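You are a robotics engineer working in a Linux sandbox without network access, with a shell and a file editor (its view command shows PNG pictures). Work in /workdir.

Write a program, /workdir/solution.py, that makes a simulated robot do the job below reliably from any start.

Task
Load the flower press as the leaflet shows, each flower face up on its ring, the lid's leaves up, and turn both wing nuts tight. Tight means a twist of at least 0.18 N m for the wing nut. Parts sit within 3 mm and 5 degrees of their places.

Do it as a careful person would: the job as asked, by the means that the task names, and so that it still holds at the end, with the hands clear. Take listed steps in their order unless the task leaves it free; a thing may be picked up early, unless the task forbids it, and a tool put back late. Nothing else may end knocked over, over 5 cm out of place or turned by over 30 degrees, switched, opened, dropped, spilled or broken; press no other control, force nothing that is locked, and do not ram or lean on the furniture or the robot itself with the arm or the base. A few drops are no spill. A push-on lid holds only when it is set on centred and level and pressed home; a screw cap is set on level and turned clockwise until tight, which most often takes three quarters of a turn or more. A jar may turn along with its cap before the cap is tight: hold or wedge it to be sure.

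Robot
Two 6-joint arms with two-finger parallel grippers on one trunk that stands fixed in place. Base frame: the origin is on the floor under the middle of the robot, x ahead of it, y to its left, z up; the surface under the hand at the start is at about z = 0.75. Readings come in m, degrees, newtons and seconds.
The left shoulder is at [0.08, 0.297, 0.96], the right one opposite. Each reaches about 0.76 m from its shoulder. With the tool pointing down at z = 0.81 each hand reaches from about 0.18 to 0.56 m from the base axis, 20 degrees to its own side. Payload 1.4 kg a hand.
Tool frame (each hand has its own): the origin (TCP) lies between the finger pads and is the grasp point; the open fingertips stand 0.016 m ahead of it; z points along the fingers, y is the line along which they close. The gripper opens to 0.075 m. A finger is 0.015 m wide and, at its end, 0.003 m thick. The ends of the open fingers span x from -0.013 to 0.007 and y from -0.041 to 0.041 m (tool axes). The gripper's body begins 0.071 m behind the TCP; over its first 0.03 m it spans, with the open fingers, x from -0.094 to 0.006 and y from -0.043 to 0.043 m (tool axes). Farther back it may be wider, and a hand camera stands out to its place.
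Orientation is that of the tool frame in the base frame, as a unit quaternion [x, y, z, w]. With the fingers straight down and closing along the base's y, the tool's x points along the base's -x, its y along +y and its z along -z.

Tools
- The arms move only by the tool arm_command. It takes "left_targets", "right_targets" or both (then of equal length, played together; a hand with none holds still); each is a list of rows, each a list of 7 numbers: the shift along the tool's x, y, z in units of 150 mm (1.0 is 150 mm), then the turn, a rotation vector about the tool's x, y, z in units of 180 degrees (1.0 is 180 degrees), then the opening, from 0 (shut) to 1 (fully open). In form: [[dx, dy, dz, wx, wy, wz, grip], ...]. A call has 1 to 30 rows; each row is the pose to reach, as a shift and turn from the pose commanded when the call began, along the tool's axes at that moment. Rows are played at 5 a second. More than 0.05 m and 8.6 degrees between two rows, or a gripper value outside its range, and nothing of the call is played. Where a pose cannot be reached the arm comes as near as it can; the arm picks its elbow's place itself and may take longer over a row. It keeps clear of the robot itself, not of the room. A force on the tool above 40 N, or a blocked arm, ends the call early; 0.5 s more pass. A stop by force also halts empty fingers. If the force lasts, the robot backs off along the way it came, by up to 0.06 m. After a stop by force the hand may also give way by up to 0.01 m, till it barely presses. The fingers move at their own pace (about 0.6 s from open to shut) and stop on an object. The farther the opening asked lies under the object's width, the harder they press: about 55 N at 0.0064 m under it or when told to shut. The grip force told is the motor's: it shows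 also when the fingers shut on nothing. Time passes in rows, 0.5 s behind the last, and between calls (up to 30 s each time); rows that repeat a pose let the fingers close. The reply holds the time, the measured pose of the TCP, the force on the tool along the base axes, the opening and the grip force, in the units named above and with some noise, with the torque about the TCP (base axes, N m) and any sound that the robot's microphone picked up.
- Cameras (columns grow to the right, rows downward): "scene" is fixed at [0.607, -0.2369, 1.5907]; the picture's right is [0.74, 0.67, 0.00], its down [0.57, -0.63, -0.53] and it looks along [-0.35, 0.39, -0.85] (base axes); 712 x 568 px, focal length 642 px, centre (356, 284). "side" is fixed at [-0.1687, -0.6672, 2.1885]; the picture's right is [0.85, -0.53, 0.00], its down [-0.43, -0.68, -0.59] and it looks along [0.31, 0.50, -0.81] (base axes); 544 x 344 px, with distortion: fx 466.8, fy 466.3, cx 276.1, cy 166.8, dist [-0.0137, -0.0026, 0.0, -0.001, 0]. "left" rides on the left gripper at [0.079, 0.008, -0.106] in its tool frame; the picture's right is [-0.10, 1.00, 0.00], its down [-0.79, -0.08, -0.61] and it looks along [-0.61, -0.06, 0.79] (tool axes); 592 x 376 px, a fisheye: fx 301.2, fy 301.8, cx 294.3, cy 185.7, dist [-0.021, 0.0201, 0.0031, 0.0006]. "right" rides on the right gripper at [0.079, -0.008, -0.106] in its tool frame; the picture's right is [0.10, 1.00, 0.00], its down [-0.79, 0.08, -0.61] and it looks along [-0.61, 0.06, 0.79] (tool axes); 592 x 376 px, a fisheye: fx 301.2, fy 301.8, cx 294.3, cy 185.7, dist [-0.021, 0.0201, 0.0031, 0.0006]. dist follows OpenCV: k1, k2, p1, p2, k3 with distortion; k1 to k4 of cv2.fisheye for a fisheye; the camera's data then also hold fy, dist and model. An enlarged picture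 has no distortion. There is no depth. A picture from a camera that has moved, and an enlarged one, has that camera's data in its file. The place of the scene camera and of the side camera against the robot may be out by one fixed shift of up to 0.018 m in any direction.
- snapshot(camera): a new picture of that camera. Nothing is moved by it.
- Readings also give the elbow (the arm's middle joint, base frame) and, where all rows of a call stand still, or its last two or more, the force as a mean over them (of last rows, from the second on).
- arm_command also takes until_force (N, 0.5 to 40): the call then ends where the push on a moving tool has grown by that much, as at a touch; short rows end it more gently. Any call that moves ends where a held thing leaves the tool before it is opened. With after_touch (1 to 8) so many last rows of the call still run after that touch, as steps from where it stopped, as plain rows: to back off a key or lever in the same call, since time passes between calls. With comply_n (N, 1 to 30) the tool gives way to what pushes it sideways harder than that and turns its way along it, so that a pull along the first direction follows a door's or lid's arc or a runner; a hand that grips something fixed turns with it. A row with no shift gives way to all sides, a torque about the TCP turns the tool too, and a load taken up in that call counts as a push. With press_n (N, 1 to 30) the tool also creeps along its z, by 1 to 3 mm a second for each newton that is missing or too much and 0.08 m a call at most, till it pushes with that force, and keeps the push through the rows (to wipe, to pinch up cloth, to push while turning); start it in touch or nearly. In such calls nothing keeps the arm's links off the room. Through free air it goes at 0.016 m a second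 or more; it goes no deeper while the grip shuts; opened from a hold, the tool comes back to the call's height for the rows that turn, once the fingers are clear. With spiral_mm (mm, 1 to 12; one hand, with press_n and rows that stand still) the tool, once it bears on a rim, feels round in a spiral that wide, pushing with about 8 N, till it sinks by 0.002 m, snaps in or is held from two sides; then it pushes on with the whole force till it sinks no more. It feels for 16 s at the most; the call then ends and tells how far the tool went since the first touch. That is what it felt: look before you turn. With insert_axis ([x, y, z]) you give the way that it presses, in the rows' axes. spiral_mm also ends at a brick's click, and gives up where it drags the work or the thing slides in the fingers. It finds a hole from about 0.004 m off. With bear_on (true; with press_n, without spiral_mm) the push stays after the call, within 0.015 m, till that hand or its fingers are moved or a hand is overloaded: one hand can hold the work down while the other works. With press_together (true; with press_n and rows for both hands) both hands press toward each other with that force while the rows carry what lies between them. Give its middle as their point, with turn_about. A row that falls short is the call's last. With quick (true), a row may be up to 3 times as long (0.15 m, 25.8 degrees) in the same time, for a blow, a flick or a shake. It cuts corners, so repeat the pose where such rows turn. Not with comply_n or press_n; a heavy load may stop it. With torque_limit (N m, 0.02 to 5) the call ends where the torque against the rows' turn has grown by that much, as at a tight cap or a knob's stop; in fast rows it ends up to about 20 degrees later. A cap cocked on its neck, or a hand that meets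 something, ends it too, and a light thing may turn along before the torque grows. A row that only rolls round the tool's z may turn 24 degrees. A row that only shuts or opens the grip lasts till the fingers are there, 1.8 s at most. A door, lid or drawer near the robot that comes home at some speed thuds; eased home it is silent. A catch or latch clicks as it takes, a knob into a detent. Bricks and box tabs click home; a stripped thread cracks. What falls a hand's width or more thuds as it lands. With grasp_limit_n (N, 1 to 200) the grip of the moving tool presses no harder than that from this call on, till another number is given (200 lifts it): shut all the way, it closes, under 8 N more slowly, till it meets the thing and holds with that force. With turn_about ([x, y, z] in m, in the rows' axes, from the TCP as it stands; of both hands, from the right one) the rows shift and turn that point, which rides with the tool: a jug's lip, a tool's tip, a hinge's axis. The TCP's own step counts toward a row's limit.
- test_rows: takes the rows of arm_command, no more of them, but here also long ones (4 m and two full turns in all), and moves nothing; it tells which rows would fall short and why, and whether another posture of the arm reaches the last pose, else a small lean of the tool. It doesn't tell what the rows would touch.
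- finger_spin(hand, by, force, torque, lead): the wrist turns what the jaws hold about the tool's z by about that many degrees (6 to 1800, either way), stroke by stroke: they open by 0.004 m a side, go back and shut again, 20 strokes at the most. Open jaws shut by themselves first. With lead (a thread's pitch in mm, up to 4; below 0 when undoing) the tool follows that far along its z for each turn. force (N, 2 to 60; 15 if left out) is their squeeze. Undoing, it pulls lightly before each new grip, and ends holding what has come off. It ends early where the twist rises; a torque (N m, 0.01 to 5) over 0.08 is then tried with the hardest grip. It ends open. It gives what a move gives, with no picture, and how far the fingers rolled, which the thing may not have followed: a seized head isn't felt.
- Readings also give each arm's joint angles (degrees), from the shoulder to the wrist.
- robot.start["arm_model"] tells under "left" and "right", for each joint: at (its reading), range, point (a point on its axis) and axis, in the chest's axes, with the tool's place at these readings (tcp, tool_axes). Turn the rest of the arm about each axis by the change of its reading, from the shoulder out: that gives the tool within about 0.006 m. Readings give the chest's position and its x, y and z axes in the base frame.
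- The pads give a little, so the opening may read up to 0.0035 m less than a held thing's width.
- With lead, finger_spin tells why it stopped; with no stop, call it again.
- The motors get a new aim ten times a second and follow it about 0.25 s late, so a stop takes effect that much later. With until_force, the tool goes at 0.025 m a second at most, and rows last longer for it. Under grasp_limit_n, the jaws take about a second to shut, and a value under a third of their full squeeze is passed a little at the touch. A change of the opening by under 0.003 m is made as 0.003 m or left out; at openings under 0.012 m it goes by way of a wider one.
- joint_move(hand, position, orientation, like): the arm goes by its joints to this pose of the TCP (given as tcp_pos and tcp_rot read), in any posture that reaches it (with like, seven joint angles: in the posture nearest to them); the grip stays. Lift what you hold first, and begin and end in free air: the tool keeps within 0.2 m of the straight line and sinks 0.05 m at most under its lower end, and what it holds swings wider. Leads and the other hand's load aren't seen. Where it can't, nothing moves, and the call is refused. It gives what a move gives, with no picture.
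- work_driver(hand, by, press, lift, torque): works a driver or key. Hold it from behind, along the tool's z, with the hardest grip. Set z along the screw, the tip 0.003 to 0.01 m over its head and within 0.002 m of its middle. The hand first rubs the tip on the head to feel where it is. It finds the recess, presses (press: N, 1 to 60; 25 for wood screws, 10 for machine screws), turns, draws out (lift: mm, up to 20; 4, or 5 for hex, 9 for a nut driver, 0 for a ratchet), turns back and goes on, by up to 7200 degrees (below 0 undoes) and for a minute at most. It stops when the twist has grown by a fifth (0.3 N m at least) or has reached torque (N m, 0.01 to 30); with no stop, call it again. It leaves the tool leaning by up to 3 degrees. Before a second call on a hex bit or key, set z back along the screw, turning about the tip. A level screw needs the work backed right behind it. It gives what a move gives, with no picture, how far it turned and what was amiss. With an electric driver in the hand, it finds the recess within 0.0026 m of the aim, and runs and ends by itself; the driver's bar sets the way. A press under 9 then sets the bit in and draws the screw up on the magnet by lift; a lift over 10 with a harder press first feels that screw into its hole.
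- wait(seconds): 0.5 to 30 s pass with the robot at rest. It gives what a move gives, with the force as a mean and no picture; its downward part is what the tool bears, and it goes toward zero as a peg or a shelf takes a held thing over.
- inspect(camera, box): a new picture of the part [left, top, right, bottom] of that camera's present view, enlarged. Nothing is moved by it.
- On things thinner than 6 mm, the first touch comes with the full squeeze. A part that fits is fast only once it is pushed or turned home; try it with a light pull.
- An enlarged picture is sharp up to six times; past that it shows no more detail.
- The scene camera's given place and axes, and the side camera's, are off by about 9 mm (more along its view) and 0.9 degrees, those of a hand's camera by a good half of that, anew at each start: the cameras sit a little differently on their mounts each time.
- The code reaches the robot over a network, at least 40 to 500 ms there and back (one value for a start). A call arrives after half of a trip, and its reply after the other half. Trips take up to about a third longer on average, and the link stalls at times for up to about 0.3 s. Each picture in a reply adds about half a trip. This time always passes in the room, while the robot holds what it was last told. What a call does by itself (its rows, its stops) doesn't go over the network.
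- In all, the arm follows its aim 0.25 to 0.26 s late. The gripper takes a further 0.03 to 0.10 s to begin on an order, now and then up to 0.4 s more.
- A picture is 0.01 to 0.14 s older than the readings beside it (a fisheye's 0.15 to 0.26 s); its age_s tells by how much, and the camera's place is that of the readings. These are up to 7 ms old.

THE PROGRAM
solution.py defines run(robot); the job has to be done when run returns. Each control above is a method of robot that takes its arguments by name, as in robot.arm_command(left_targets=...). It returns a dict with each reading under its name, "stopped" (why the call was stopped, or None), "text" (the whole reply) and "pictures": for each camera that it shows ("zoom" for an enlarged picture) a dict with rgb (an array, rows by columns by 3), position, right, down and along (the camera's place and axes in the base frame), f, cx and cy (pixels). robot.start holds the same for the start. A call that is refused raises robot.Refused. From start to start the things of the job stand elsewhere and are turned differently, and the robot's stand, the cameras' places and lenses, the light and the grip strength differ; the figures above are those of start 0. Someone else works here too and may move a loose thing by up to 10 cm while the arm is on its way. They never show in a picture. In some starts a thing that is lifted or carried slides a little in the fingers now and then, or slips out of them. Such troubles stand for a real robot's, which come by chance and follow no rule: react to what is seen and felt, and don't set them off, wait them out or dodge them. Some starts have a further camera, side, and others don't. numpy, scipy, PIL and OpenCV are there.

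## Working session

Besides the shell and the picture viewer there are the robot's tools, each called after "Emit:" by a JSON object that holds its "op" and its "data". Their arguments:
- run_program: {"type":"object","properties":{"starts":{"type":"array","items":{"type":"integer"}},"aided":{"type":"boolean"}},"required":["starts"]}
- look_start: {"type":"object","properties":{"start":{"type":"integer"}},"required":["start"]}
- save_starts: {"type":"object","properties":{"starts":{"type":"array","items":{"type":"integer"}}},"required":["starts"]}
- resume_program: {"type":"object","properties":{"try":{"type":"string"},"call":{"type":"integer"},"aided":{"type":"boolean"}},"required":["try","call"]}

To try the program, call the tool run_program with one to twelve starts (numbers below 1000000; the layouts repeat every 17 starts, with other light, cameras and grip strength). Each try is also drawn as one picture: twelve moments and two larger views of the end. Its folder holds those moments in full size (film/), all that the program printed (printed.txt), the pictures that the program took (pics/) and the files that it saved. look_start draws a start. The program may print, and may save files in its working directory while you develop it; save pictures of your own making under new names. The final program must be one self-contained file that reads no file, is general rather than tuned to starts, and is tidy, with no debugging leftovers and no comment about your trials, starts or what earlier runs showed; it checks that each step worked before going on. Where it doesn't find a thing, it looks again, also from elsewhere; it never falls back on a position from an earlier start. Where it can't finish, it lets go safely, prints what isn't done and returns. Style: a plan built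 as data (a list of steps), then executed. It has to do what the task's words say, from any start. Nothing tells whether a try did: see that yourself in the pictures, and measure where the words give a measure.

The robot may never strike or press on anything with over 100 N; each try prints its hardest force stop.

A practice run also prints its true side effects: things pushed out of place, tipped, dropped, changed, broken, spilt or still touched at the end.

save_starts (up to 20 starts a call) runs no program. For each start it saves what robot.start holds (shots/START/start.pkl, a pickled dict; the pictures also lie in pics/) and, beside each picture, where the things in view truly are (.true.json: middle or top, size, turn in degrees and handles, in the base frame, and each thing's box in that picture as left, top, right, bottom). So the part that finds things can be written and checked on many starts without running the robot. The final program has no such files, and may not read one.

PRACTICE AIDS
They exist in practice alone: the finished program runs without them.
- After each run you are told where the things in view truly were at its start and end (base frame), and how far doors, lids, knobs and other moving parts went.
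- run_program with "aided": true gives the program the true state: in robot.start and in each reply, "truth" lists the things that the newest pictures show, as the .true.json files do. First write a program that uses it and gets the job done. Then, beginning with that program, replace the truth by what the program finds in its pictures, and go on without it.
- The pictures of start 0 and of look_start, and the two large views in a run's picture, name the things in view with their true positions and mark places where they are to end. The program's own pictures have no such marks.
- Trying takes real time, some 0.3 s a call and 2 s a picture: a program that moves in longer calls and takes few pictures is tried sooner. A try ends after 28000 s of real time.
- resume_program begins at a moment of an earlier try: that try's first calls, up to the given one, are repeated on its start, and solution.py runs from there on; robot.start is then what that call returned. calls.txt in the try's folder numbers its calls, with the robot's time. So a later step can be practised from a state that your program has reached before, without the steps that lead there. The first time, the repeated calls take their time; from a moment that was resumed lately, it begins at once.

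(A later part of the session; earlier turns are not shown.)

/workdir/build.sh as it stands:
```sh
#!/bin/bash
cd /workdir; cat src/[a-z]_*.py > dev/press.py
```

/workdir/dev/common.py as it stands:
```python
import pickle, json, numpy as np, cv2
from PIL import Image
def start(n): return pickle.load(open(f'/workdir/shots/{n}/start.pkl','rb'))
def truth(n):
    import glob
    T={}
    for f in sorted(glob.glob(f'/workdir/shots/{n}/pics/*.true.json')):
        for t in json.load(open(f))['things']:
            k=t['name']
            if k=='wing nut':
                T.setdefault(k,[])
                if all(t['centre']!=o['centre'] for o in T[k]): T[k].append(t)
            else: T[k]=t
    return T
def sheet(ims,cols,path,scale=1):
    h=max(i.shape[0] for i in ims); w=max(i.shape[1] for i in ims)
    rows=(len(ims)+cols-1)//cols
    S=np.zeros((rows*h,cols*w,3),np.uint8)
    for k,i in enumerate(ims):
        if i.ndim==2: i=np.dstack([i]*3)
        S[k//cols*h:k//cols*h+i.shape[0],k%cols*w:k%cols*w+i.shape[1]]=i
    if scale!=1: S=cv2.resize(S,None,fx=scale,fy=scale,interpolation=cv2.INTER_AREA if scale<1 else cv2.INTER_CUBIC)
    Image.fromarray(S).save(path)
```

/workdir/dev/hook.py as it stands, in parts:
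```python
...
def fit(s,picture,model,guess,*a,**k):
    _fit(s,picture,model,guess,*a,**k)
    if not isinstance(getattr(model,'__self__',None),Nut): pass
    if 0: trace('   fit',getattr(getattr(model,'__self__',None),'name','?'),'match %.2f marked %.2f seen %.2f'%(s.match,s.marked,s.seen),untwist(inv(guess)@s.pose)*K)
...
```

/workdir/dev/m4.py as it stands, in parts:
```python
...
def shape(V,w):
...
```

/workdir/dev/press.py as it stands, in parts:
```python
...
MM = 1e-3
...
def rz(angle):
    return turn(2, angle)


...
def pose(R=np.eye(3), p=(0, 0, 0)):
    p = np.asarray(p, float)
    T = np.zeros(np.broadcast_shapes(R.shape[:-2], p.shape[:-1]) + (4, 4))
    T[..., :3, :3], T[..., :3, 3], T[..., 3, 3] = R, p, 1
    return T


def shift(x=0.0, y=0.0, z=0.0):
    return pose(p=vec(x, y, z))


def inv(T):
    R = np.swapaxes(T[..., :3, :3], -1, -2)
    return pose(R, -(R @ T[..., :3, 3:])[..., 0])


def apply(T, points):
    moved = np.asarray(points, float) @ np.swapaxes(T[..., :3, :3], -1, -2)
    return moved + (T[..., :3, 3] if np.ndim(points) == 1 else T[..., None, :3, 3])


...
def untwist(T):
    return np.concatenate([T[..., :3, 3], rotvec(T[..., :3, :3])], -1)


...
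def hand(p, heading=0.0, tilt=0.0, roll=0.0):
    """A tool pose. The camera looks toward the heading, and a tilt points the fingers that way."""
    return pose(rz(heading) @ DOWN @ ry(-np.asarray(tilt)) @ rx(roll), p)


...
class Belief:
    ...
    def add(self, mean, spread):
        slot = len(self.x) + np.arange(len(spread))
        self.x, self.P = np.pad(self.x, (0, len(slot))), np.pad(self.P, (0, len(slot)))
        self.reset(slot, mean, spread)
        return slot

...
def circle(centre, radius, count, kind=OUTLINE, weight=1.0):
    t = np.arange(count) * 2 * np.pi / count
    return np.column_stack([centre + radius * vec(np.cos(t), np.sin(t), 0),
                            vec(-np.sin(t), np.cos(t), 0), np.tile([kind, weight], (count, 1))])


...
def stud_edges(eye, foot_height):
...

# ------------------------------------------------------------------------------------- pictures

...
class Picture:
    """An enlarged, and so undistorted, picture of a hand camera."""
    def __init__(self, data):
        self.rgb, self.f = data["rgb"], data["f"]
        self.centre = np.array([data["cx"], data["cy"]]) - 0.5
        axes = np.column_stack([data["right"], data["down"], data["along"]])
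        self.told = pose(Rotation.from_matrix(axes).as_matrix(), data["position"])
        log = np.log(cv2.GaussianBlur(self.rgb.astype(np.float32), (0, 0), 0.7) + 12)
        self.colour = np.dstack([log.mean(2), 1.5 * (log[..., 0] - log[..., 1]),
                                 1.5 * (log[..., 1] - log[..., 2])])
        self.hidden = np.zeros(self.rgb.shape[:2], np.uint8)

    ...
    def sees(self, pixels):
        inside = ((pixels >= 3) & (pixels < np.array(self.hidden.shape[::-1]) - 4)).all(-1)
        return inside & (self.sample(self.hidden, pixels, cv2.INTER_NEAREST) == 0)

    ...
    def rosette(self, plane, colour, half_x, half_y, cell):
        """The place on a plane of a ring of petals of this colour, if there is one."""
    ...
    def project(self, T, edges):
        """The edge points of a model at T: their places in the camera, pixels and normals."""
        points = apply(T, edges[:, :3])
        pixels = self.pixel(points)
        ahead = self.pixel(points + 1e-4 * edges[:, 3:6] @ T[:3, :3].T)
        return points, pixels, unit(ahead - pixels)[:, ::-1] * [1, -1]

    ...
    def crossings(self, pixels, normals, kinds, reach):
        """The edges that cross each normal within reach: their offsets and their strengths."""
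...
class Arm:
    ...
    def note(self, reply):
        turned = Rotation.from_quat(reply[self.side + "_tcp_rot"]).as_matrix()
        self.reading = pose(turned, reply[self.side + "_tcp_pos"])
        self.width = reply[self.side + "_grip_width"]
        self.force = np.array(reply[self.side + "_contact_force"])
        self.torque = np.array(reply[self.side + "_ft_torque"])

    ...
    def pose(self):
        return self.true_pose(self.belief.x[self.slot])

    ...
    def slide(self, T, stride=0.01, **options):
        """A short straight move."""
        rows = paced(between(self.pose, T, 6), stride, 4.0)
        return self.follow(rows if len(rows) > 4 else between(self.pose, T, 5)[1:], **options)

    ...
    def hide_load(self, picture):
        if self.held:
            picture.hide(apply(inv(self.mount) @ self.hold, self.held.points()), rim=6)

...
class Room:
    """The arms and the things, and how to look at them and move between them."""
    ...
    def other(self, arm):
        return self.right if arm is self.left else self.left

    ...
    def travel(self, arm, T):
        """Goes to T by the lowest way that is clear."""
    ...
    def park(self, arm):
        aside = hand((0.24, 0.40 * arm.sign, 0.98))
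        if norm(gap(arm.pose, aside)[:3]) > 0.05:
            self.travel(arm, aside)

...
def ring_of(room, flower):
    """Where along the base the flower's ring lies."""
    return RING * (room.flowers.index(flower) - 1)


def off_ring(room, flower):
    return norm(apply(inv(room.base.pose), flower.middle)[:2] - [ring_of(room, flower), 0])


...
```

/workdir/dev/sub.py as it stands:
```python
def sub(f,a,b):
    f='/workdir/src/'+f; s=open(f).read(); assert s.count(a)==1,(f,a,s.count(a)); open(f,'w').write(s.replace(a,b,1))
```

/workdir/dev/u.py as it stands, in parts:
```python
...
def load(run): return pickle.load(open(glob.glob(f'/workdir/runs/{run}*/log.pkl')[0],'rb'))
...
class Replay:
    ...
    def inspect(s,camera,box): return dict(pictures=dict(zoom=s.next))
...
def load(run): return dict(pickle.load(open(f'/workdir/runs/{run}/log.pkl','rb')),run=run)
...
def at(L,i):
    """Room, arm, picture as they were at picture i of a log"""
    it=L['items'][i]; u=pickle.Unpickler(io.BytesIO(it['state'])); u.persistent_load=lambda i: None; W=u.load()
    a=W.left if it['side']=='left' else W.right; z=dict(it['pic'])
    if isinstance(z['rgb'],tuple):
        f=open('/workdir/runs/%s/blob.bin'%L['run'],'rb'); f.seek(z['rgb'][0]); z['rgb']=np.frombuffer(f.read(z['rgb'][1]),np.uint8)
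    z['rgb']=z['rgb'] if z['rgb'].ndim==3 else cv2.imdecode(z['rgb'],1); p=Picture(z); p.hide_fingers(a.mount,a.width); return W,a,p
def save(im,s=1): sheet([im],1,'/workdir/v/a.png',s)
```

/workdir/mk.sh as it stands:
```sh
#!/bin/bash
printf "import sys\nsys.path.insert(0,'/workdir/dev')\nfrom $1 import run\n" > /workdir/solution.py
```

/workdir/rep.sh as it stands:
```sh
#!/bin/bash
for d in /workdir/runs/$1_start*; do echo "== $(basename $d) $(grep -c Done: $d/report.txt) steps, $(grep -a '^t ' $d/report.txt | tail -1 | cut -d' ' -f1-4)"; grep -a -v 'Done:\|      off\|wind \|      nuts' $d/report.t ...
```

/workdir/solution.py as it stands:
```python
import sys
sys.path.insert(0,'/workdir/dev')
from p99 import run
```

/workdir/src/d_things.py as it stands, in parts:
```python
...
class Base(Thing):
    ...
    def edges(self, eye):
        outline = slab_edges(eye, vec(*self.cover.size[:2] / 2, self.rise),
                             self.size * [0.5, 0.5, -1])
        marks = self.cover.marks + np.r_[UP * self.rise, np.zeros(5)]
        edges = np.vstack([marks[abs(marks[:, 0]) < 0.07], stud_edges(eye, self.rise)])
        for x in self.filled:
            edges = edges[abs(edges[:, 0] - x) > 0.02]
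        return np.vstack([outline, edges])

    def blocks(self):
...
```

```bash
cd /workdir && cat > dev/p40.py <<'E'
from press import *
np.set_printoptions(suppress=True,linewidth=200,precision=2)
K=np.repeat([1000,1],3)
def run(robot):
    W=Room(robot); rng=np.random.default_rng(0)
    print(robot.start['left_tcp_pos'],robot.start['left_tcp_rot'],robot.start['pictures']['left']['right'],robot.start['pictures']['left']['position'])
    for a in W.arms:
        d=robot.start['pictures'][a.side]; T=pose(Rotation.from_matrix(np.column_stack([d['right'],d['down'],d['along']])).as_matrix(),d['position'])
        print(a.side,'start',untwist(inv(a.reading)@T@inv(a.told_mount))*K)
    for a in W.arms:
        W.park(W.other(a))
        for i in range(6):
            T=hand((0.3+rng.uniform(0,.06),a.sign*rng.uniform(0.05,.3),0.92),rng.uniform(-80,80)-30*a.sign,rng.uniform(-10,30))
            W.travel(a,T); a.slide(shift(z=-0.01,x=0.002)@T,0.004); r0=a.reading
            a.note(robot.wait(seconds=0.5)); r1=a.reading
            r=robot.inspect(camera=a.side,box=[200,100,300,200]); p=Picture(r['pictures']['zoom']).told@inv(a.told_mount)
            if i==0: print([k for k in r],r['text'])
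            a.note(robot.wait(seconds=3)); r2=a.reading
            print(a.side,'creep .5s',(untwist(inv(r0)@r1)*K)[:3],'3s',(untwist(inv(r1)@r2)*K)[:3],'pic-reading',untwist(inv(r1)@p)*K)
E
./mk.sh p40
```

```text
(no output)
```

Emit:
{"op": "run_program", "data": {"starts": [51,64]}}

```text
start 51: the program ran to its end; ended at 117 s after 62 calls; force stops 0; side effects: none; picture: runs/034_start51/film.png
truly, at the start (base frame, m): press base middle [0.292, 0.161, 0.784], turned 164.0 degrees; white blotting pad middle [0.286, 0.373, 0.777], turned -91.0 degrees; green blotting pad middle [0.381, 0.372, 0.777], turned -91.0 degrees; press lid middle [0.476, 0.37, 0.781], turned -91.0 degrees; pink cosmos middle [0.463, -0.135, 0.781], turned -91.0 degrees; yellow daisy middle [0.313, -0.132, 0.781], turned -91.0 degrees; purple aster middle [0.388, -0.134, 0.781], turned -91.0 degrees; wing nut middle [0.466, 0.047, 0.764], turned 68.0 degrees; wing nut middle [0.496, 0.192, 0.764], turned -67.0 degrees; slatted rest middle [0.381, 0.372, 0.767], turned -91.0 degrees; drying stand middle [0.388, -0.134, 0.769], turned -91.0 degrees; blue project board middle [0.372, 0.137, 0.754], turned -91.0 degrees; flower press leaflet middle [0.665, 0.1, 0.883], turned -90.0 degrees; statice sprig middle [0.491, 0.599, 0.793], turned 180.0 degrees; seed head middle [0.507, 0.596, 0.794], turned 180.0 degrees; small cotton boll middle [0.487, 0.609, 0.788], turned 180.0 degrees
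truly, at the end (base frame, m): press base middle [0.292, 0.161, 0.784], turned 164.0 degrees; white blotting pad middle [0.286, 0.373, 0.777], turned -91.0 degrees; green blotting pad middle [0.381, 0.372, 0.777], turned -91.0 degrees; press lid middle [0.476, 0.37, 0.781], turned -91.0 degrees; pink cosmos middle [0.463, -0.135, 0.781], turned -91.0 degrees; yellow daisy middle [0.313, -0.132, 0.781], turned -91.0 degrees; purple aster middle [0.388, -0.134, 0.781], turned -91.0 degrees; wing nut middle [0.466, 0.047, 0.764], turned 68.0 degrees; wing nut middle [0.496, 0.192, 0.764], turned -67.0 degrees; drying stand middle [0.388, -0.134, 0.769], turned -91.0 degrees; slatted rest middle [0.381, 0.372, 0.767], turned -91.0 degrees; statice sprig middle [0.491, 0.599, 0.793], turned 180.0 degrees; blue project board middle [0.372, 0.137, 0.754], turned -91.0 degrees; small cotton boll middle [0.487, 0.609, 0.788], turned 180.0 degrees; seed head middle [0.507, 0.596, 0.794], turned 180.0 degrees; flat-back gem middle [0.489, 0.583, 0.752], turned 180.0 degrees
[0.3001, 0.2612, 0.9793] [0.0, 1.0, 0.003, 0.007] [0.1  1.   0.01] [0.22 0.27 1.08]
left start [ 0.33  0.23  0.18 -0.01 -0.1  -0.06]
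right start [-0.91  0.21  1.05 -0.05 -0.11  0.02]
['stopped', 'text', '5.55 times; it has an f, cx and cy of its own', 'pictures'] 5.55 times; it has an f, cx and cy of its own
left creep .5s [ 0.11 -0.02 -0.08] 3s [ 0.08 -0.02  0.11] pic-reading [-0.02 -0.28  0.27 -0.17  0.11 -0.04]
left creep .5s [0. 0. 0.] 3s [ 0.12 -0.02  0.06] pic-reading [ 0.7  -0.03  0.09 -0.06 -0.13  0.09]
left creep .5s [-0.06 -0.03 -0.21] 3s [0.07 0.04 0.12] pic-reading [-0.39  0.35  0.12 -0.07 -0.13  0.02]
left creep .5s [ 0.22 -0.08 -0.09] 3s [0.07 0.11 0.2 ] pic-reading [ 0.21 -0.07  0.02  0.02 -0.19 -0.01]
left creep .5s [0.62 0.2  0.32] 3s [ 0.15 -0.04  0.08] pic-reading [ 0.79 -0.27  0.06 -0.16 -0.04 -0.  ]
left creep .5s [ 0.1  -0.   -0.03] 3s [0.03 0.1  0.09] pic-reading [ 0.19  0.3  -0.08 -0.07 -0.15  0.01]
['stopped', 'text', '5.55 times; it has an f, cx and cy of its own', 'pictures'] 5.55 times; it has an f, cx and cy of its own
right creep .5s [ 0.08  0.03 -0.05] 3s [-0.01  0.19  0.12] pic-reading [-1.45  1.01  1.35  0.09  0.05 -0.04]
right creep .5s [ 0.05  0.09 -0.  ] 3s [ 0.1  -0.05  0.09] pic-reading [-1.61  0.69  1.03  0.06 -0.08 -0.01]
right creep .5s [0. 0. 0.] 3s [ 0.14 -0.03  0.09] pic-reading [-1.03  0.54  1.08  0.16 -0.16  0.05]
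right creep .5s [ 0.08  0.11 -0.01] 3s [-0.01  0.1   0.1 ] pic-reading [-1.5   0.49  1.33  0.13 -0.1   0.01]
right creep .5s [0.08 0.07 0.1 ] 3s [ 0.07 -0.07 -0.01] pic-reading [-0.69  0.38  0.96  0.09 -0.15 -0.07]
right creep .5s [-0.04  0.02  0.22] 3s [ 0.12 -0.12  0.17] pic-reading [-1.32  0.29  1.02 -0.06 -0.06  0.01]

start 64: the program ran to its end; ended at 116 s after 62 calls; force stops 0; side effects: none; picture: runs/034_start64/film.png
truly, at the start (base frame, m): press base middle [0.469, -0.033, 0.784], turned 89.0 degrees; white blotting pad middle [0.324, 0.219, 0.777], turned -90.0 degrees; green blotting pad middle [0.419, 0.219, 0.777], turned -90.0 degrees; press lid middle [0.514, 0.219, 0.781], turned -90.0 degrees; pink cosmos middle [0.509, -0.286, 0.781], turned -90.0 degrees; yellow daisy middle [0.359, -0.286, 0.781], turned -90.0 degrees; purple aster middle [0.434, -0.286, 0.781], turned -90.0 degrees; wing nut middle [0.209, 0.07, 0.754], turned 60.0 degrees; wing nut middle [0.323, -0.033, 0.764], turned 86.0 degrees; slatted rest middle [0.419, 0.219, 0.767], turned -90.0 degrees; blue project board middle [0.414, -0.016, 0.754], turned -90.0 degrees; drying stand middle [0.434, -0.286, 0.769], turned -90.0 degrees; flower press leaflet middle [0.71, -0.06, 0.883], turned -90.0 degrees; statice sprig middle [0.541, 0.449, 0.793], turned 180.0 degrees
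truly, at the end (base frame, m): press base middle [0.469, -0.033, 0.784], turned 89.0 degrees; white blotting pad middle [0.324, 0.219, 0.777], turned -90.0 degrees; green blotting pad middle [0.419, 0.219, 0.777], turned -90.0 degrees; press lid middle [0.514, 0.219, 0.781], turned -90.0 degrees; pink cosmos middle [0.509, -0.286, 0.781], turned -90.0 degrees; yellow daisy middle [0.359, -0.286, 0.781], turned -90.0 degrees; purple aster middle [0.434, -0.286, 0.781], turned -90.0 degrees; wing nut middle [0.209, 0.07, 0.754], turned 60.0 degrees; wing nut middle [0.323, -0.033, 0.764], turned 86.0 degrees; drying stand middle [0.434, -0.286, 0.769], turned -90.0 degrees; blue project board middle [0.414, -0.016, 0.754], turned -90.0 degrees; slatted rest middle [0.419, 0.219, 0.767], turned -90.0 degrees; statice sprig middle [0.541, 0.449, 0.793], turned 180.0 degrees; small cotton boll middle [0.537, 0.459, 0.788], turned 180.0 degrees; seed head middle [0.556, 0.446, 0.794], turned 180.0 degrees; bunny tail middle [0.554, 0.473, 0.799], turned 180.0 degrees
[0.3154, 0.1066, 0.9793] [0.002, 1.0, -0.002, -0.001] [ 0.1   0.99 -0.  ] [0.24 0.11 1.09]
left start [ 0.59 -1.    0.29  0.03 -0.03  0.  ]
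right start [-0.15 -0.82 -0.94  0.11 -0.01  0.06]
['stopped', 'text', '5.55 times; it has an f, cx and cy of its own', 'pictures'] 5.55 times; it has an f, cx and cy of its own
left creep .5s [ 0.1  -0.02  0.01] 3s [ 0.07 -0.02  0.21] pic-reading [-1.12 -0.54  0.31  0.03 -0.06 -0.08]
left creep .5s [0. 0. 0.] 3s [ 0.12 -0.02  0.06] pic-reading [ 0.48 -1.17  0.35  0.06 -0.11 -0.  ]
left creep .5s [ 0.03 -0.09  0.01] 3s [0.04 0.13 0.11] pic-reading [ 0.58 -0.71  0.56  0.05 -0.05  0.03]
left creep .5s [ 0.13 -0.09 -0.29] 3s [-0.21 -0.02  0.08] pic-reading [ 0.4  -1.12  0.62  0.12 -0.12 -0.04]
left creep .5s [-0.09 -0.27 -0.09] 3s [-0.12  0.04  0.11] pic-reading [-0.56 -0.93  0.47  0.01 -0.19  0.11]
left creep .5s [-0.02  0.01  0.32] 3s [0.13 0.1  0.07] pic-reading [ 0.6  -0.72  0.4   0.11 -0.1   0.02]
['stopped', 'text', '5.55 times; it has an f, cx and cy of its own', 'pictures'] 5.55 times; it has an f, cx and cy of its own
right creep .5s [-0.46  0.15  0.15] 3s [0.13 0.03 0.04] pic-reading [ 0.78  0.21 -0.95 -0.02  0.11  0.07]
right creep .5s [-0.04  0.14  0.  ] 3s [ 0.23 -0.01  0.08] pic-reading [ 0.89 -0.62 -0.83  0.16  0.07  0.04]
right creep .5s [0. 0. 0.] 3s [0.09 0.06 0.1 ] pic-reading [ 0.13 -0.44 -0.48  0.09  0.05  0.03]
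right creep .5s [-0.02  0.1  -0.1 ] 3s [0.09 0.11 0.09] pic-reading [ 0.99 -0.05 -0.76 -0.02  0.03  0.04]
right creep .5s [ 0.13  0.43 -0.1 ] 3s [ 0.15 -0.    0.09] pic-reading [ 0.28 -0.76 -0.67  0.02 -0.02 -0.05]
right creep .5s [ 0.12 -0.02  0.07] 3s [ 0.12 -0.02  0.07] pic-reading [-0.51 -0.57 -0.24  0.07 -0.07  0.08]
```

```bash
cd /workdir/dev && cat > t38.py <<'E'
"""base fits with and without the filled rings; flower offsets measured on the fit against the truth"""
from u import *
import hook,sys,os
rows=[]
for d in sorted(glob.glob('/workdir/runs/%s_start*'%sys.argv[1])):
    L=load(os.path.basename(d))
    for i,it in enumerate(L['items']):
        if it['tag']!='confirm': continue
        u=pickle.Unpickler(io.BytesIO(it['state'])); u.persistent_load=lambda i: None; W=u.load()
        if W.base.cover is not W.white or not W.base.known or not W.base.filled: continue
        W,a,p=at(L,i)
        if it['pic']['f']>1000: continue
        a.hide_load(p); f0=W.fit(a,p,W.base); W.base.filled=set(); f1=W.fit(a,p,W.base)
        if f1.seen<.3: continue
        T={x['name']:x for x in it['truth']}; out=[]
        if 'white blotting pad' not in T: continue
        w=T['white blotting pad']; B=pose(rz(T['press base']['yaw']),w['centre']) if 'press base' in T else None
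        for fl,n in zip(W.flowers,('pink cosmos','yellow daisy','purple aster')):
            if fl.known and off_ring(W,fl)<.01 and n in T and B is not None:
                m=[p.rosette(f.pose@shift(ring_of(W,fl),0,W.base.rise+.0025),fl.colour,.034,.034,.4*MM) for f in (f0,f1)]
                t=(apply(inv(B),T[n]['centre'])[:2]-[ring_of(W,fl),0])*1e3
                if all(x is not None for x in m): rows.append([*(m[0][:2]*1e3-t),*(m[1][:2]*1e3-t)]); out.append('%s %s %s'%(m[0][:2]*1e3,m[1][:2]*1e3,t.round(1)))
        if f0.match<.7 or f1.match<.7 or f1.marked<.7 or (out and abs(np.array(rows[-1])).max()>1.5): print(L['run'][-2:],i,'old %.2f %.2f new %.2f %.2f'%(f0.match,f0.marked,f1.match,f1.marked),untwist(inv(f0.pose)@f1.pose)[:3]*1e3,*out)
rows=np.array(rows); print(len(rows),rows.mean(0),rows.std(0))
E
python t38.py 033; rm -f trace.txt blob.bin; grep -n filled ../src/*.py
```

```text
51 24 old 0.76 0.90 new 0.61 0.96 [ 0.12  0.98 -0.35]
52 21 old 0.79 0.68 new 0.81 0.59 [-0.5  -0.22  0.4 ]
52 28 old 0.91 1.00 new 0.86 0.71 [ 0.92 -0.04 -0.09] [1.15 0.35] [0.05 0.35] [-1.  0.] [0.58 2.15] [-0.55  2.22] [-1.1  2. ]
53 22 old 0.98 0.95 new 0.95 0.97 [ 0.58 -0.07 -0.21] [2.45 1.15] [1.65 1.15] [0.1 1. ] [ 0.69 -1.  ] [-0. -1.] [-1. -1.]
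53 25 old 0.91 0.73 new 0.84 0.87 [-1.22 -0.95 -1.93] [-1.   0.8] [-0.4   0.91] [-0.9  1. ] [-2.4 -1.4] [-1.28 -1.2 ] [-1. -1.] [-0.25 -2.25] [ 1.52 -2.2 ] [ 1.9 -2. ]
58 32 old 0.91 0.94 new 0.78 0.43 [ 0.85 -0.02 -0.01] [2.18 1.45] [1.27 1.42] [-0.  1.] [0.75 2.64] [-0.24  2.64] [-1.1  3. ]
59 26 old 0.92 0.71 new 0.96 0.93 [-0.29  0.53 -1.53] [-0.33  0.73] [0.07 0.73] [0.1 0. ] [-1.6  1.4] [-0.73  1.53] [0. 2.]
59 28 old 0.78 0.61 new 0.81 0.70 [-1.91 -0.93 -1.87] [-1.2  0.6] [0.8 1. ] [1.1 1. ]
59 29 old 0.51 0.96 new 0.79 0.84 [-0.93  0.43  0.76] [-0.29  1.2 ] [0.69 1.2 ] [1.1 1. ] [1.9  1.07] [2.65 0.95] [3. 1.]
59 36 old 0.81 0.75 new 0.75 0.51 [-2.11 -0.96 -2.21] [-1.31  0.8 ] [0.8 1. ] [1.1 1. ] [-2.91  0.2 ] [0.6 0.2] [1.9 2. ]
59 37 old 0.83 0.76 new 0.76 0.55 [-1.99 -0.82 -1.72] [-1.31  0.8 ] [0.75 1.15] [1.1 1. ] [-0.8  2.4] [1.69 2.49] [2. 3.] [-2.38  0.52] [0.6 0.4] [1.9 2. ]
59 39 old 0.82 0.74 new 0.78 0.61 [-1.57 -0.87 -1.64] [-1.   0.8] [0.51 1.2 ] [1.1 1. ] [-2.2  0.2] [0.47 0.43] [0.9 2. ]
59 40 old 0.82 0.69 new 0.76 0.54 [-1.74 -0.77 -1.35] [-1.   0.8] [0.69 1.2 ] [1.1 1. ] [1.05 0.7 ] [3.2 1. ] [4. 1.] [-1.89  0.4 ] [0.46 0.62] [0.9 2. ]
59 43 old 0.81 0.75 new 0.75 0.56 [-2.21 -1.1  -2.49] [-1.65  0.85] [0.6 1.2] [0.1 1. ] [-3.4  0.2] [ 0.32 -0.  ] [0.9 1. ]
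59 44 old 0.82 0.71 new 0.73 0.44 [-1.37 -0.17 -0.49] [-1.49  0.8 ] [-0.11  0.8 ] [0.1 1. ] [-1.2  1.2] [0.29 1.16] [2. 2.] [-2.88  0.52] [-1.26  0.37] [0.9 1. ]
59 48 old 0.95 0.81 new 0.87 0.72 [-0.66  0.15 -0.38] [-0.8   1.09] [-0.  1.] [0.1 1. ] [-0.1  1.4] [0.82 1.31] [2. 2.] [-1.05  0.55] [-0.    0.48] [0.9 1. ]
60 32 old 0.98 0.88 new 0.98 0.95 [ 0.04 -0.28 -0.84] [1.6  2.29] [1. 2.] [0. 1.] [0.6 1.4] [0.2 1.4] [-1.1  1. ]
60 34 old 0.70 0.79 new 0.68 0.70 [ 0.62  0.28 -0.01] [0.31 1.  ] [-0.4   0.72] [-1.  1.] [-0.8  0.8] [-1.4  0.6] [-1.1  1. ]
60 35 old 0.41 1.00 new 0.72 0.75 [ 0.57 -2.34  1.31] [ 0.45 -1.55] [0.15 1.1 ] [0.1 2. ] [ 0.3  -1.05] [-0.31  0.6 ] [-1.  1.] [-0.45 -0.05] [-1.4  0.6] [-1.1  1. ]
60 38 old 0.76 0.78 new 0.72 0.82 [0.98 0.5  0.41] [1.15 1.95] [0.4  0.69] [-0.9  1. ] [-0.13  1.16] [-1.08  0.52] [-2.1  1. ]
60 39 old 0.46 1.00 new 0.74 0.80 [ 0.98 -1.4   1.13] [ 0.8 -0.8] [0.4 0.8] [-0.9  1. ] [ 0.05 -1.01] [-0.6 -0.2] [-1.  0.] [-0.32  0.4 ] [-1.16  0.67] [-2.1  1. ]
60 44 old 0.89 0.94 new 0.72 0.67 [-0.05 -0.83 -1.77] [2.76 1.73] [1.2  1.89] [-0.9  1. ] [1.2  0.47] [0.23 0.69] [-1.  0.] [0.25 1.05] [-0.2   1.28] [-2.1  1. ]
62 33 old 0.72 0.71 new 0.80 0.69 [-2.3  -0.58 -1.3 ] [-2.11  0.4 ] [-0.35  0.35] [-0.9  1. ] [-2.91 -1.96] [-0.65 -2.15] [-1. -2.]
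62 34 old 0.87 0.74 new 0.79 0.68 [-3.86 -1.4  -1.78] [-3.6 -0.2] [-0.4  0.6] [-0.9  1. ] [-4.44 -2.44] [-0.6  -1.71] [-1. -2.] [-2.56 -0.64] [1.72 0.28] [1.9 0. ]
62 37 old 0.85 0.76 new 0.87 0.68 [-1.44 -0.46 -1.18] [-2.4   0.11] [-0.8   0.29] [-0.9  0. ] [-0.14 -0.4 ] [ 1.66 -0.37] [2. 0.] [-0.89 -0.66] [ 1.13 -0.77] [0.9 0. ]
62 40 old 0.51 1.00 new 0.85 0.73 [-0.82  2.72  0.97] [-1.71  1.2 ] [-0.91  0.4 ] [-0.9  0. ] [0.67 3.23] [ 0.7  -0.56] [ 1.9 -1. ]
63 29 old 0.95 0.75 new 0.70 0.46 [ 0.02  0.05 -0.05] [ 0.05 -0.05] [-0.   -0.11] [0.1 0. ] [-1.82 -0.59] [-1.77 -0.68] [-1.  0.] [-2.71 -1.29] [-2.67 -1.33] [-2.1  0. ]
64 22 old 1.00 1.00 new 0.98 0.94 [-0.01  0.01  0.11] [-6.07 -4.72] [-6.   -4.64] [-0.9 -1. ]
64 23 old 0.99 0.98 new 0.98 0.94 [ 0.2  -0.11 -0.95] [ 0.75 -1.25] [-0.2 -1.6] [-0.9 -1. ] [0.6  0.91] [0.08 0.8 ] [-1.  1.]
65 29 old 0.94 0.62 new 0.76 0.51 [-0.03  0.16 -0.39] [-0.91 -1.2 ] [-0.8  -1.31] [ 0.1 -1. ] [-0.26 -0.66] [-0.04 -0.7 ] [1. 0.] [-3.99  0.33] [-3.59  0.33] [-0.1  1. ]
66 41 old 0.97 0.81 new 0.95 0.89 [-0.38  0.54 -0.99] [-0.4 -0.6] [-0.07 -0.73] [ 1.1 -1. ] [-2.15  0.5 ] [-1.26  0.46] [0. 1.] [-4.57 -0.04] [-3.03 -0.05] [-0.1 -1. ]
67 31 old 0.95 1.00 new 0.97 0.97 [-1.62  0.2  -0.92] [ 0.27 -0.36] [ 1.6  -0.29] [ 1.3 -0.6] [-1.6  -0.07] [ 0.08 -0.  ] [ 1.  -0.2] [-3.6  -1.52] [-1.6 -1.2] [-0.7 -1.6]
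67 38 old 0.80 0.94 new 0.83 0.90 [ 0.03  0.05 -0.01] [ 0.69 -0.  ] [ 0.48 -0.16] [1.5 0.4] [-0.71  0.02] [-0.68 -0.05] [0.2 1. ] [-2.57  0.4 ] [-2.54  0.32] [1.6 0.1]
246 [-0.02 -0.15  0.04 -0.17] [1.52 0.69 0.87 0.55]
../src/d_things.py:85:        self.filled = set()  # where along it a flower or a nut hides its marks
../src/d_things.py:90:        self.cover, self.colour, self.filled = plate, plate.colour, set()
../src/d_things.py:97:        for x in self.filled:
../src/i_steps.py:177:        base.filled.add(ring)
```

```bash
cd /workdir && python - <<'E'
import sys; sys.path.insert(0,'dev')
from sub import sub
sub('d_things.py',"""        self.filled = set()  # where along it a flower or a nut hides its marks
""","")
sub('d_things.py',"self.cover, self.colour, self.filled = plate, plate.colour, set()","self.cover, self.colour = plate, plate.colour")
sub('d_things.py',"""        edges = np.vstack([marks[abs(marks[:, 0]) < 0.07], stud_edges(eye, self.rise)])
        for x in self.filled:
            edges = edges[abs(edges[:, 0] - x) > 0.02]
        return np.vstack([outline, edges])
""","""        return np.vstack([outline, marks[abs(marks[:, 0]) < 0.07], stud_edges(eye, self.rise)])
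""")
sub('i_steps.py',"        base.filled.add(ring)\n","")
E
./build.sh; cd dev; cat > t39.py <<'E'
"""close crops of base fits, hits green and misses red"""
from u import *
import hook,sys
ims=[]
for s in sys.argv[1:]:
    run,i=s.split(':'); L=load(run.replace('_','_start')); W,a,p=at(L,int(i)); a.hide_load(p); f=W.fit(a,p,W.base)
    E=W.base.edges(inv(f.pose)[:3,3]); pts,px,nm=p.project(f.pose,E); off,st=p.crossings(px,nm,E[:,6],2); hit=(st*(abs(off)<1.5)).max(1)>0.05; sees=p.sees(px)
    lo,hi=np.clip(px.min(0)-10,0,590).astype(int),np.clip(px.max(0)+10,0,590).astype(int); k=min(660/(hi-lo)[0],480/(hi-lo)[1])
    im=cv2.resize(p.rgb[lo[1]:hi[1],lo[0]:hi[0]],None,fx=k,fy=k,interpolation=cv2.INTER_CUBIC)
    for u,h,v in zip((px-lo+.5)*k-.5,hit,sees):
        if v: cv2.circle(im,tuple(np.round(u*16).astype(int).tolist()),20,(0,255,0) if h else (255,0,0),-1,cv2.LINE_AA,4)
    ims.append(np.pad(im,[(0,482-im.shape[0]),(0,662-im.shape[1]),(0,0)])); print(s,'%.2f %.2f'%(f.match,f.marked))
sheet(ims,2,'/workdir/v/a.png',1)
E
python t39.py 033_58:32 033_59:44 033_63:29 033_65:29 033_51:24 033_59:43; rm -f trace.txt blob.bin
```

```text
033_58:32 0.78 0.43
033_59:44 0.73 0.44
033_63:29 0.70 0.46
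033_65:29 0.76 0.51
033_51:24 0.61 0.96
033_59:43 0.75 0.56
```

View /workdir/v/a.png

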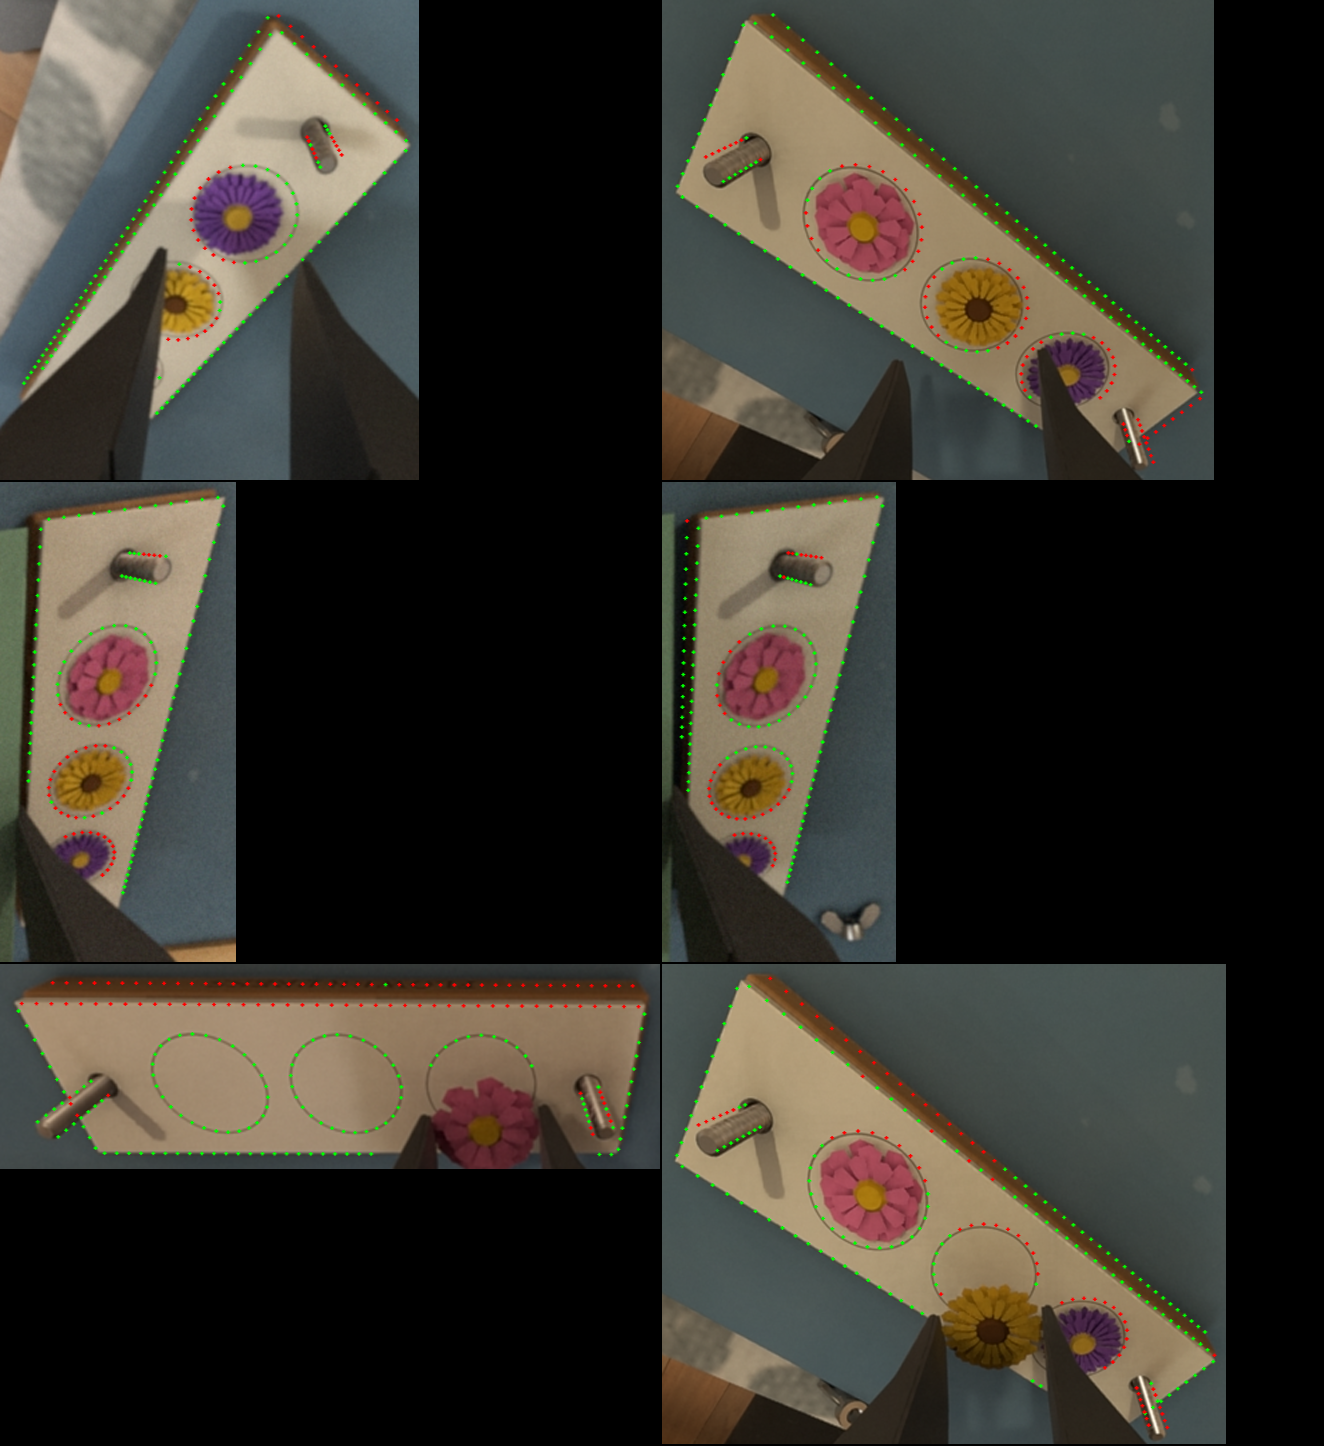

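```bash
cd /workdir/dev && cat t33.py; python t33.py 033 | cut -c1-220; rm -f trace.txt blob.bin; cd ..; ./rep.sh 033 150 | grep -v TRUE
```

```text
"""nut starts: foot against the stud's top before and after the first winding"""
from u import *
import hook,sys,glob,os
for d in sorted(glob.glob('/workdir/runs/%s_start*'%sys.argv[1])):
    L=load(os.path.basename(d)); I=L['items']
    for i in range(len(I)-1):
        if I[i]['tag']=='see_load' and I[i+1]['tag']=='see_on_stud':
            W,a,p=at(L,i); s=on_stud(W,a,STUD_HEIGHT); pre=(a.camera@I[i]['nutfit'])[:3,3]-s; F=a.force
            W2,a2,p2=at(L,i+1); post=(a2.camera@I[i+1]['nutfit'])[:3,3]-s
            tz=[[x['centre'][2] for x in I[k]['truth'] if 'nut' in x['name'] and norm(np.array(x['centre'][:2])-s[:2])<.02] for k in (i,i+1)]
            print(L['run'],i,a.side[0],I[i-1]['tag'],'base z %.1f'%(W.base.pose[2,3]*1000),'pre',pre*1000,'F',F,'told',((W2.nuts[0] if a2.nut is W2.nuts[0] else W2.nuts[1]).pose[:3,3]-s)*1000,'post',post*1000,tz)
033_start51 67 l see_load base z 775.1 pre [ 0.38  0.69 -4.08] F [-1.  -0.3  2.7] told [ 0.16 -1.22 -4.05] post [ 0.13  0.49 -3.05] [[0.816], [0.816]]
033_start51 82 r see_load base z 775.0 pre [-2.75  0.13 -2.39] F [-0.5 -1.4  3.3] told [ 0.31  0.88 -2.86] post [ 1.14  1.4  -2.98] [[0.818], [0.816]]
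033_start52 60 l see_load base z 775.1 pre [ 0.43  0.48 -4.15] F [ 0.4 -1.   1.5] told [ 2.05  0.62 -4.83] post [ 1.46  1.04 -3.76] [[0.816], [0.816]]
033_start52 82 r see_load base z 774.9 pre [-0.11 -0.48 -3.18] F [1.6 1.7 3.1] told [ 0.13  0.3  -4.77] post [-0.03  0.05 -3.76] [[0.817], [0.816]]
033_start53 55 l see_load base z 775.3 pre [ 0.6   0.67 -3.22] F [1.3 0.7 4.1] told [-0.75  0.85 -3.67] post [ 0.36  1.28 -2.74] [[0.817], [0.816]]
033_start53 70 r see_load base z 775.2 pre [ 0.04 -1.26 -2.17] F [0.1 0.2 2.8] told [-1.59 -0.1  -2.79] post [-2.18  1.55 -2.98] [[0.818], [0.817]]
033_start58 61 l see_load base z 775.4 pre [-0.9  -0.05 -3.24] F [0.  0.5 4.8] told [ 0.55  0.72 -4.63] post [ 0.46  1.6  -3.44] [[0.818], [0.816]]
033_start58 74 r see_load base z 775.3 pre [-0.79 -0.29 -3.29] F [-0.3 -0.2  1.6] told [-0.57  1.06 -4.11] post [-0.54  0.32 -4.37] [[0.817], [0.816]]
033_start59 72 l see_load base z 775.5 pre [ 1.28 -0.84 -2.56] F [0.9 0.5 3.6] told [ 1.09  2.11 -4.67] post [ 1.74  1.48 -3.97] [[0.818], [0.816]]
033_start59 86 r see_load base z 775.4 pre [-0.3   0.13 -3.31] F [-1.3  0.2  2.2] told [-1.05  0.37 -4.22] post [-0.5   0.76 -3.62] [[0.816], [0.816]]
033_start60 69 l see_load base z 775.4 pre [-0.73  0.09 -2.23] F [-1.3  1.2  3.3] told [ 1.98  0.24 -3.49] post [ 1.09  0.34 -3.12] [[0.818], [0.816]]
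033_start60 84 r see_load base z 775.3 pre [-0.81  0.62 -2.87] F [-0.2 -0.6  2.1] told [-0.27  1.85 -4.09] post [-1.31  1.76 -3.05] [[0.817], [0.816]]
033_start63 61 l see_load base z 775.4 pre [-0.15  0.84 -3.51] F [0.9 0.1 3.7] told [-0.    2.62 -4.09] post [ 0.62  1.91 -3.05] [[0.817], [0.816]]
033_start63 77 r see_load base z 775.4 pre [ 0.27 -0.01 -2.8 ] F [-0.7  0.3  3.7] told [ 0.93 -0.65 -3.85] post [ 0.46  0.88 -3.38] [[0.816], [0.816]]
033_start64 58 l see_load base z 775.7 pre [ 0.23 -0.76 -3.51] F [ 0.  -0.8  3.2] told [ 0.83 -0.39 -3.68] post [ 0.37  0.06 -2.82] [[0.816], [0.816]]
033_start64 75 r see_load base z 775.7 pre [ 0.51 -1.13 -2.1 ] F [0.  0.2 2.4] told [-0.38  1.44 -2.71] post [-1.02  1.47 -2.88] [[0.818], [0.817]]
033_start65 53 l see_load base z 775.1 pre [ 0.04  0.19 -4.37] F [0.2 0.5 3.3] told [ 0.34  0.31 -4.4 ] post [ 0.91  1.49 -3.61] [[0.817], [0.816]]
033_start65 67 r see_load base z 775.0 pre [-1.24  1.04 -2.71] F [-0.3  0.   2.7] told [-0.68  0.62 -4.44] post [-0.92  1.55 -3.54] [[0.816], [0.816]]
033_start66 63 l see_load base z 775.3 pre [-0.88  0.36 -2.01] F [ 0.5 -0.4  4.4] told [ 1.19  1.03 -3.2 ] post [ 0.09  1.54 -2.32] [[0.818], [0.816]]
033_start66 79 r see_load base z 775.3 pre [-1.32  0.13 -3.62] F [-0.2 -0.1  2.5] told [-0.45  0.07 -4.73] post [-1.12  0.38 -4.01] [[0.816], [0.816]]
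033_start67 70 l see_load base z 775.6 pre [ 0.3   0.37 -3.27] F [0.  0.3 3.1] told [-0.61 -0.34 -3.75] post [ 0.5   0.86 -2.55] [[0.817], [0.816]]
033_start67 86 r see_load base z 775.6 pre [ 1.62 -0.85 -1.43] F [-0.1 -0.1  3.5] told [ 0.69 -0.09 -0.62] post [ 0.08 -5.76 -3.49] [[0.818], []]
033_start67 106 r see_load base z 775.6 pre [ 0.64 -1.98 -1.63] F [-1.  -1.1  2.1] told [-1.66 -0.37 -2.86] post [-3.37  1.41 -2.89] [[0.818], [0.816]]
== 033_start51 16 steps, t 1116 c 533
t 105 c 44 Trouble (put on the white pad, rings up): the left arm has fallen short of a pose. [3 min]
t 510 c 250 Trouble (screw on the left wing nut): the wing nut is not where it was. [16 min]
t 939 c 450 Trouble (turn both wing nuts tight): the base is not where it was. [51 min]
== 033_start52 16 steps, t 1143 c 535
t 257 c 119 Trouble (check all three flowers): a flower has strayed from its ring. [7 min]
t 338 c 161 Trouble (put on the lid, leaves up): the lid is not where it was. [9 min]
t 676 c 317 Trouble (screw on the right wing nut): the wing nut is not where it was. [26 min]
== 033_start53 16 steps, t 1015 c 495
t 246 c 120 Trouble (check all three flowers): a flower has strayed from its ring. [7 min]
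== 033_start58 16 steps, t 1166 c 552
t 156 c 70 Trouble (lay the pink flower on its ring): the pink flower has slipped out of the fingers. [4 min]
t 188 c 88 Trouble (lay the pink flower on its ring): the fingers have missed the pink flower. [5 min]
t 945 c 451 Trouble (turn both wing nuts tight): the base is not where it was. [52 min]
== 033_start59 16 steps, t 1141 c 573
t 244 c 120 Trouble (lay the yellow flower on its ring): the base is not where it was. [7 min]
t 277 c 139 Trouble (check all three flowers): a flower has strayed from its ring. [8 min]
t 334 c 173 Trouble (check all three flowers): a flower has strayed from its ring. [9 min]
t 447 c 238 Trouble (stand the left wing nut up): the fingers have missed the wing nut. [13 min]
== 033_start60 16 steps, t 1280 c 538
t 336 c 148 Trouble (check all three flowers): the base is not where it was. [9 min]
t 368 c 164 Trouble (check all three flowers): the base is not where it was. [10 min]
t 557 c 242 Trouble (stand the right wing nut up): the right arm has fallen short of a pose. [16 min]
t 613 c 264 Trouble (stand the right wing nut up): the right arm has fallen short of a pose. [18 min]
== 033_start62 7 steps, t 394 c 197
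t 292 c 146 Trouble (check all three flowers): a flower has strayed from its ring. [9 min]
t 311 c 157 Trouble (check all three flowers): the base is not where it was. [10 min]
t 344 c 171 Trouble (check all three flowers): the yellow flower does not sit well in the fingers. [11 min]
t 373 c 186 Trouble (check all three flowers): the yellow flower has slipped out of the fingers. [12 min]
t 394 c 197 Trouble (check all three flowers): the fingers have missed the yellow flower. [13 min]
GAVE UP check all three flowers
== 033_start63 16 steps, t 1142 c 480
t 409 c 177 Trouble (stand the right wing nut up): the wing nut does not sit well in the fingers. [12 min]
t 524 c 218 Trouble (screw on the left wing nut): the wing nut is not where it was. [16 min]
== 033_start64 16 steps, t 1039 c 499
t 258 c 127 Trouble (put on the lid, leaves up): the lid does not sit well in the fingers. [7 min]
t 891 c 422 Trouble (turn both wing nuts tight): the base is not where it was. [52 min]
== 033_start65 16 steps, t 909 c 459
t 257 c 138 Trouble (put on the lid, leaves up): the lid is not where it was. [7 min]
== 033_start66 16 steps, t 1338 c 520
t 1125 c 434 Trouble (turn both wing nuts tight): the base is not where it was. [57 min]
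== 033_start67 16 steps, t 1426 c 605
t 419 c 180 Trouble (stand the left wing nut up): the wing nut is not where it was. [13 min]
t 438 c 186 Trouble (stand the left wing nut up): the wing nut is not where it was. [13 min]
t 843 c 359 Trouble (screw on the right wing nut): the wing nut is not seen on its stud. [35 min]
t 934 c 394 Trouble (screw on the right wing nut): the fingers have missed the wing nut. [38 min]
t 959 c 404 Trouble (screw on the right wing nut): the fingers have missed the wing nut. [38 min]
```

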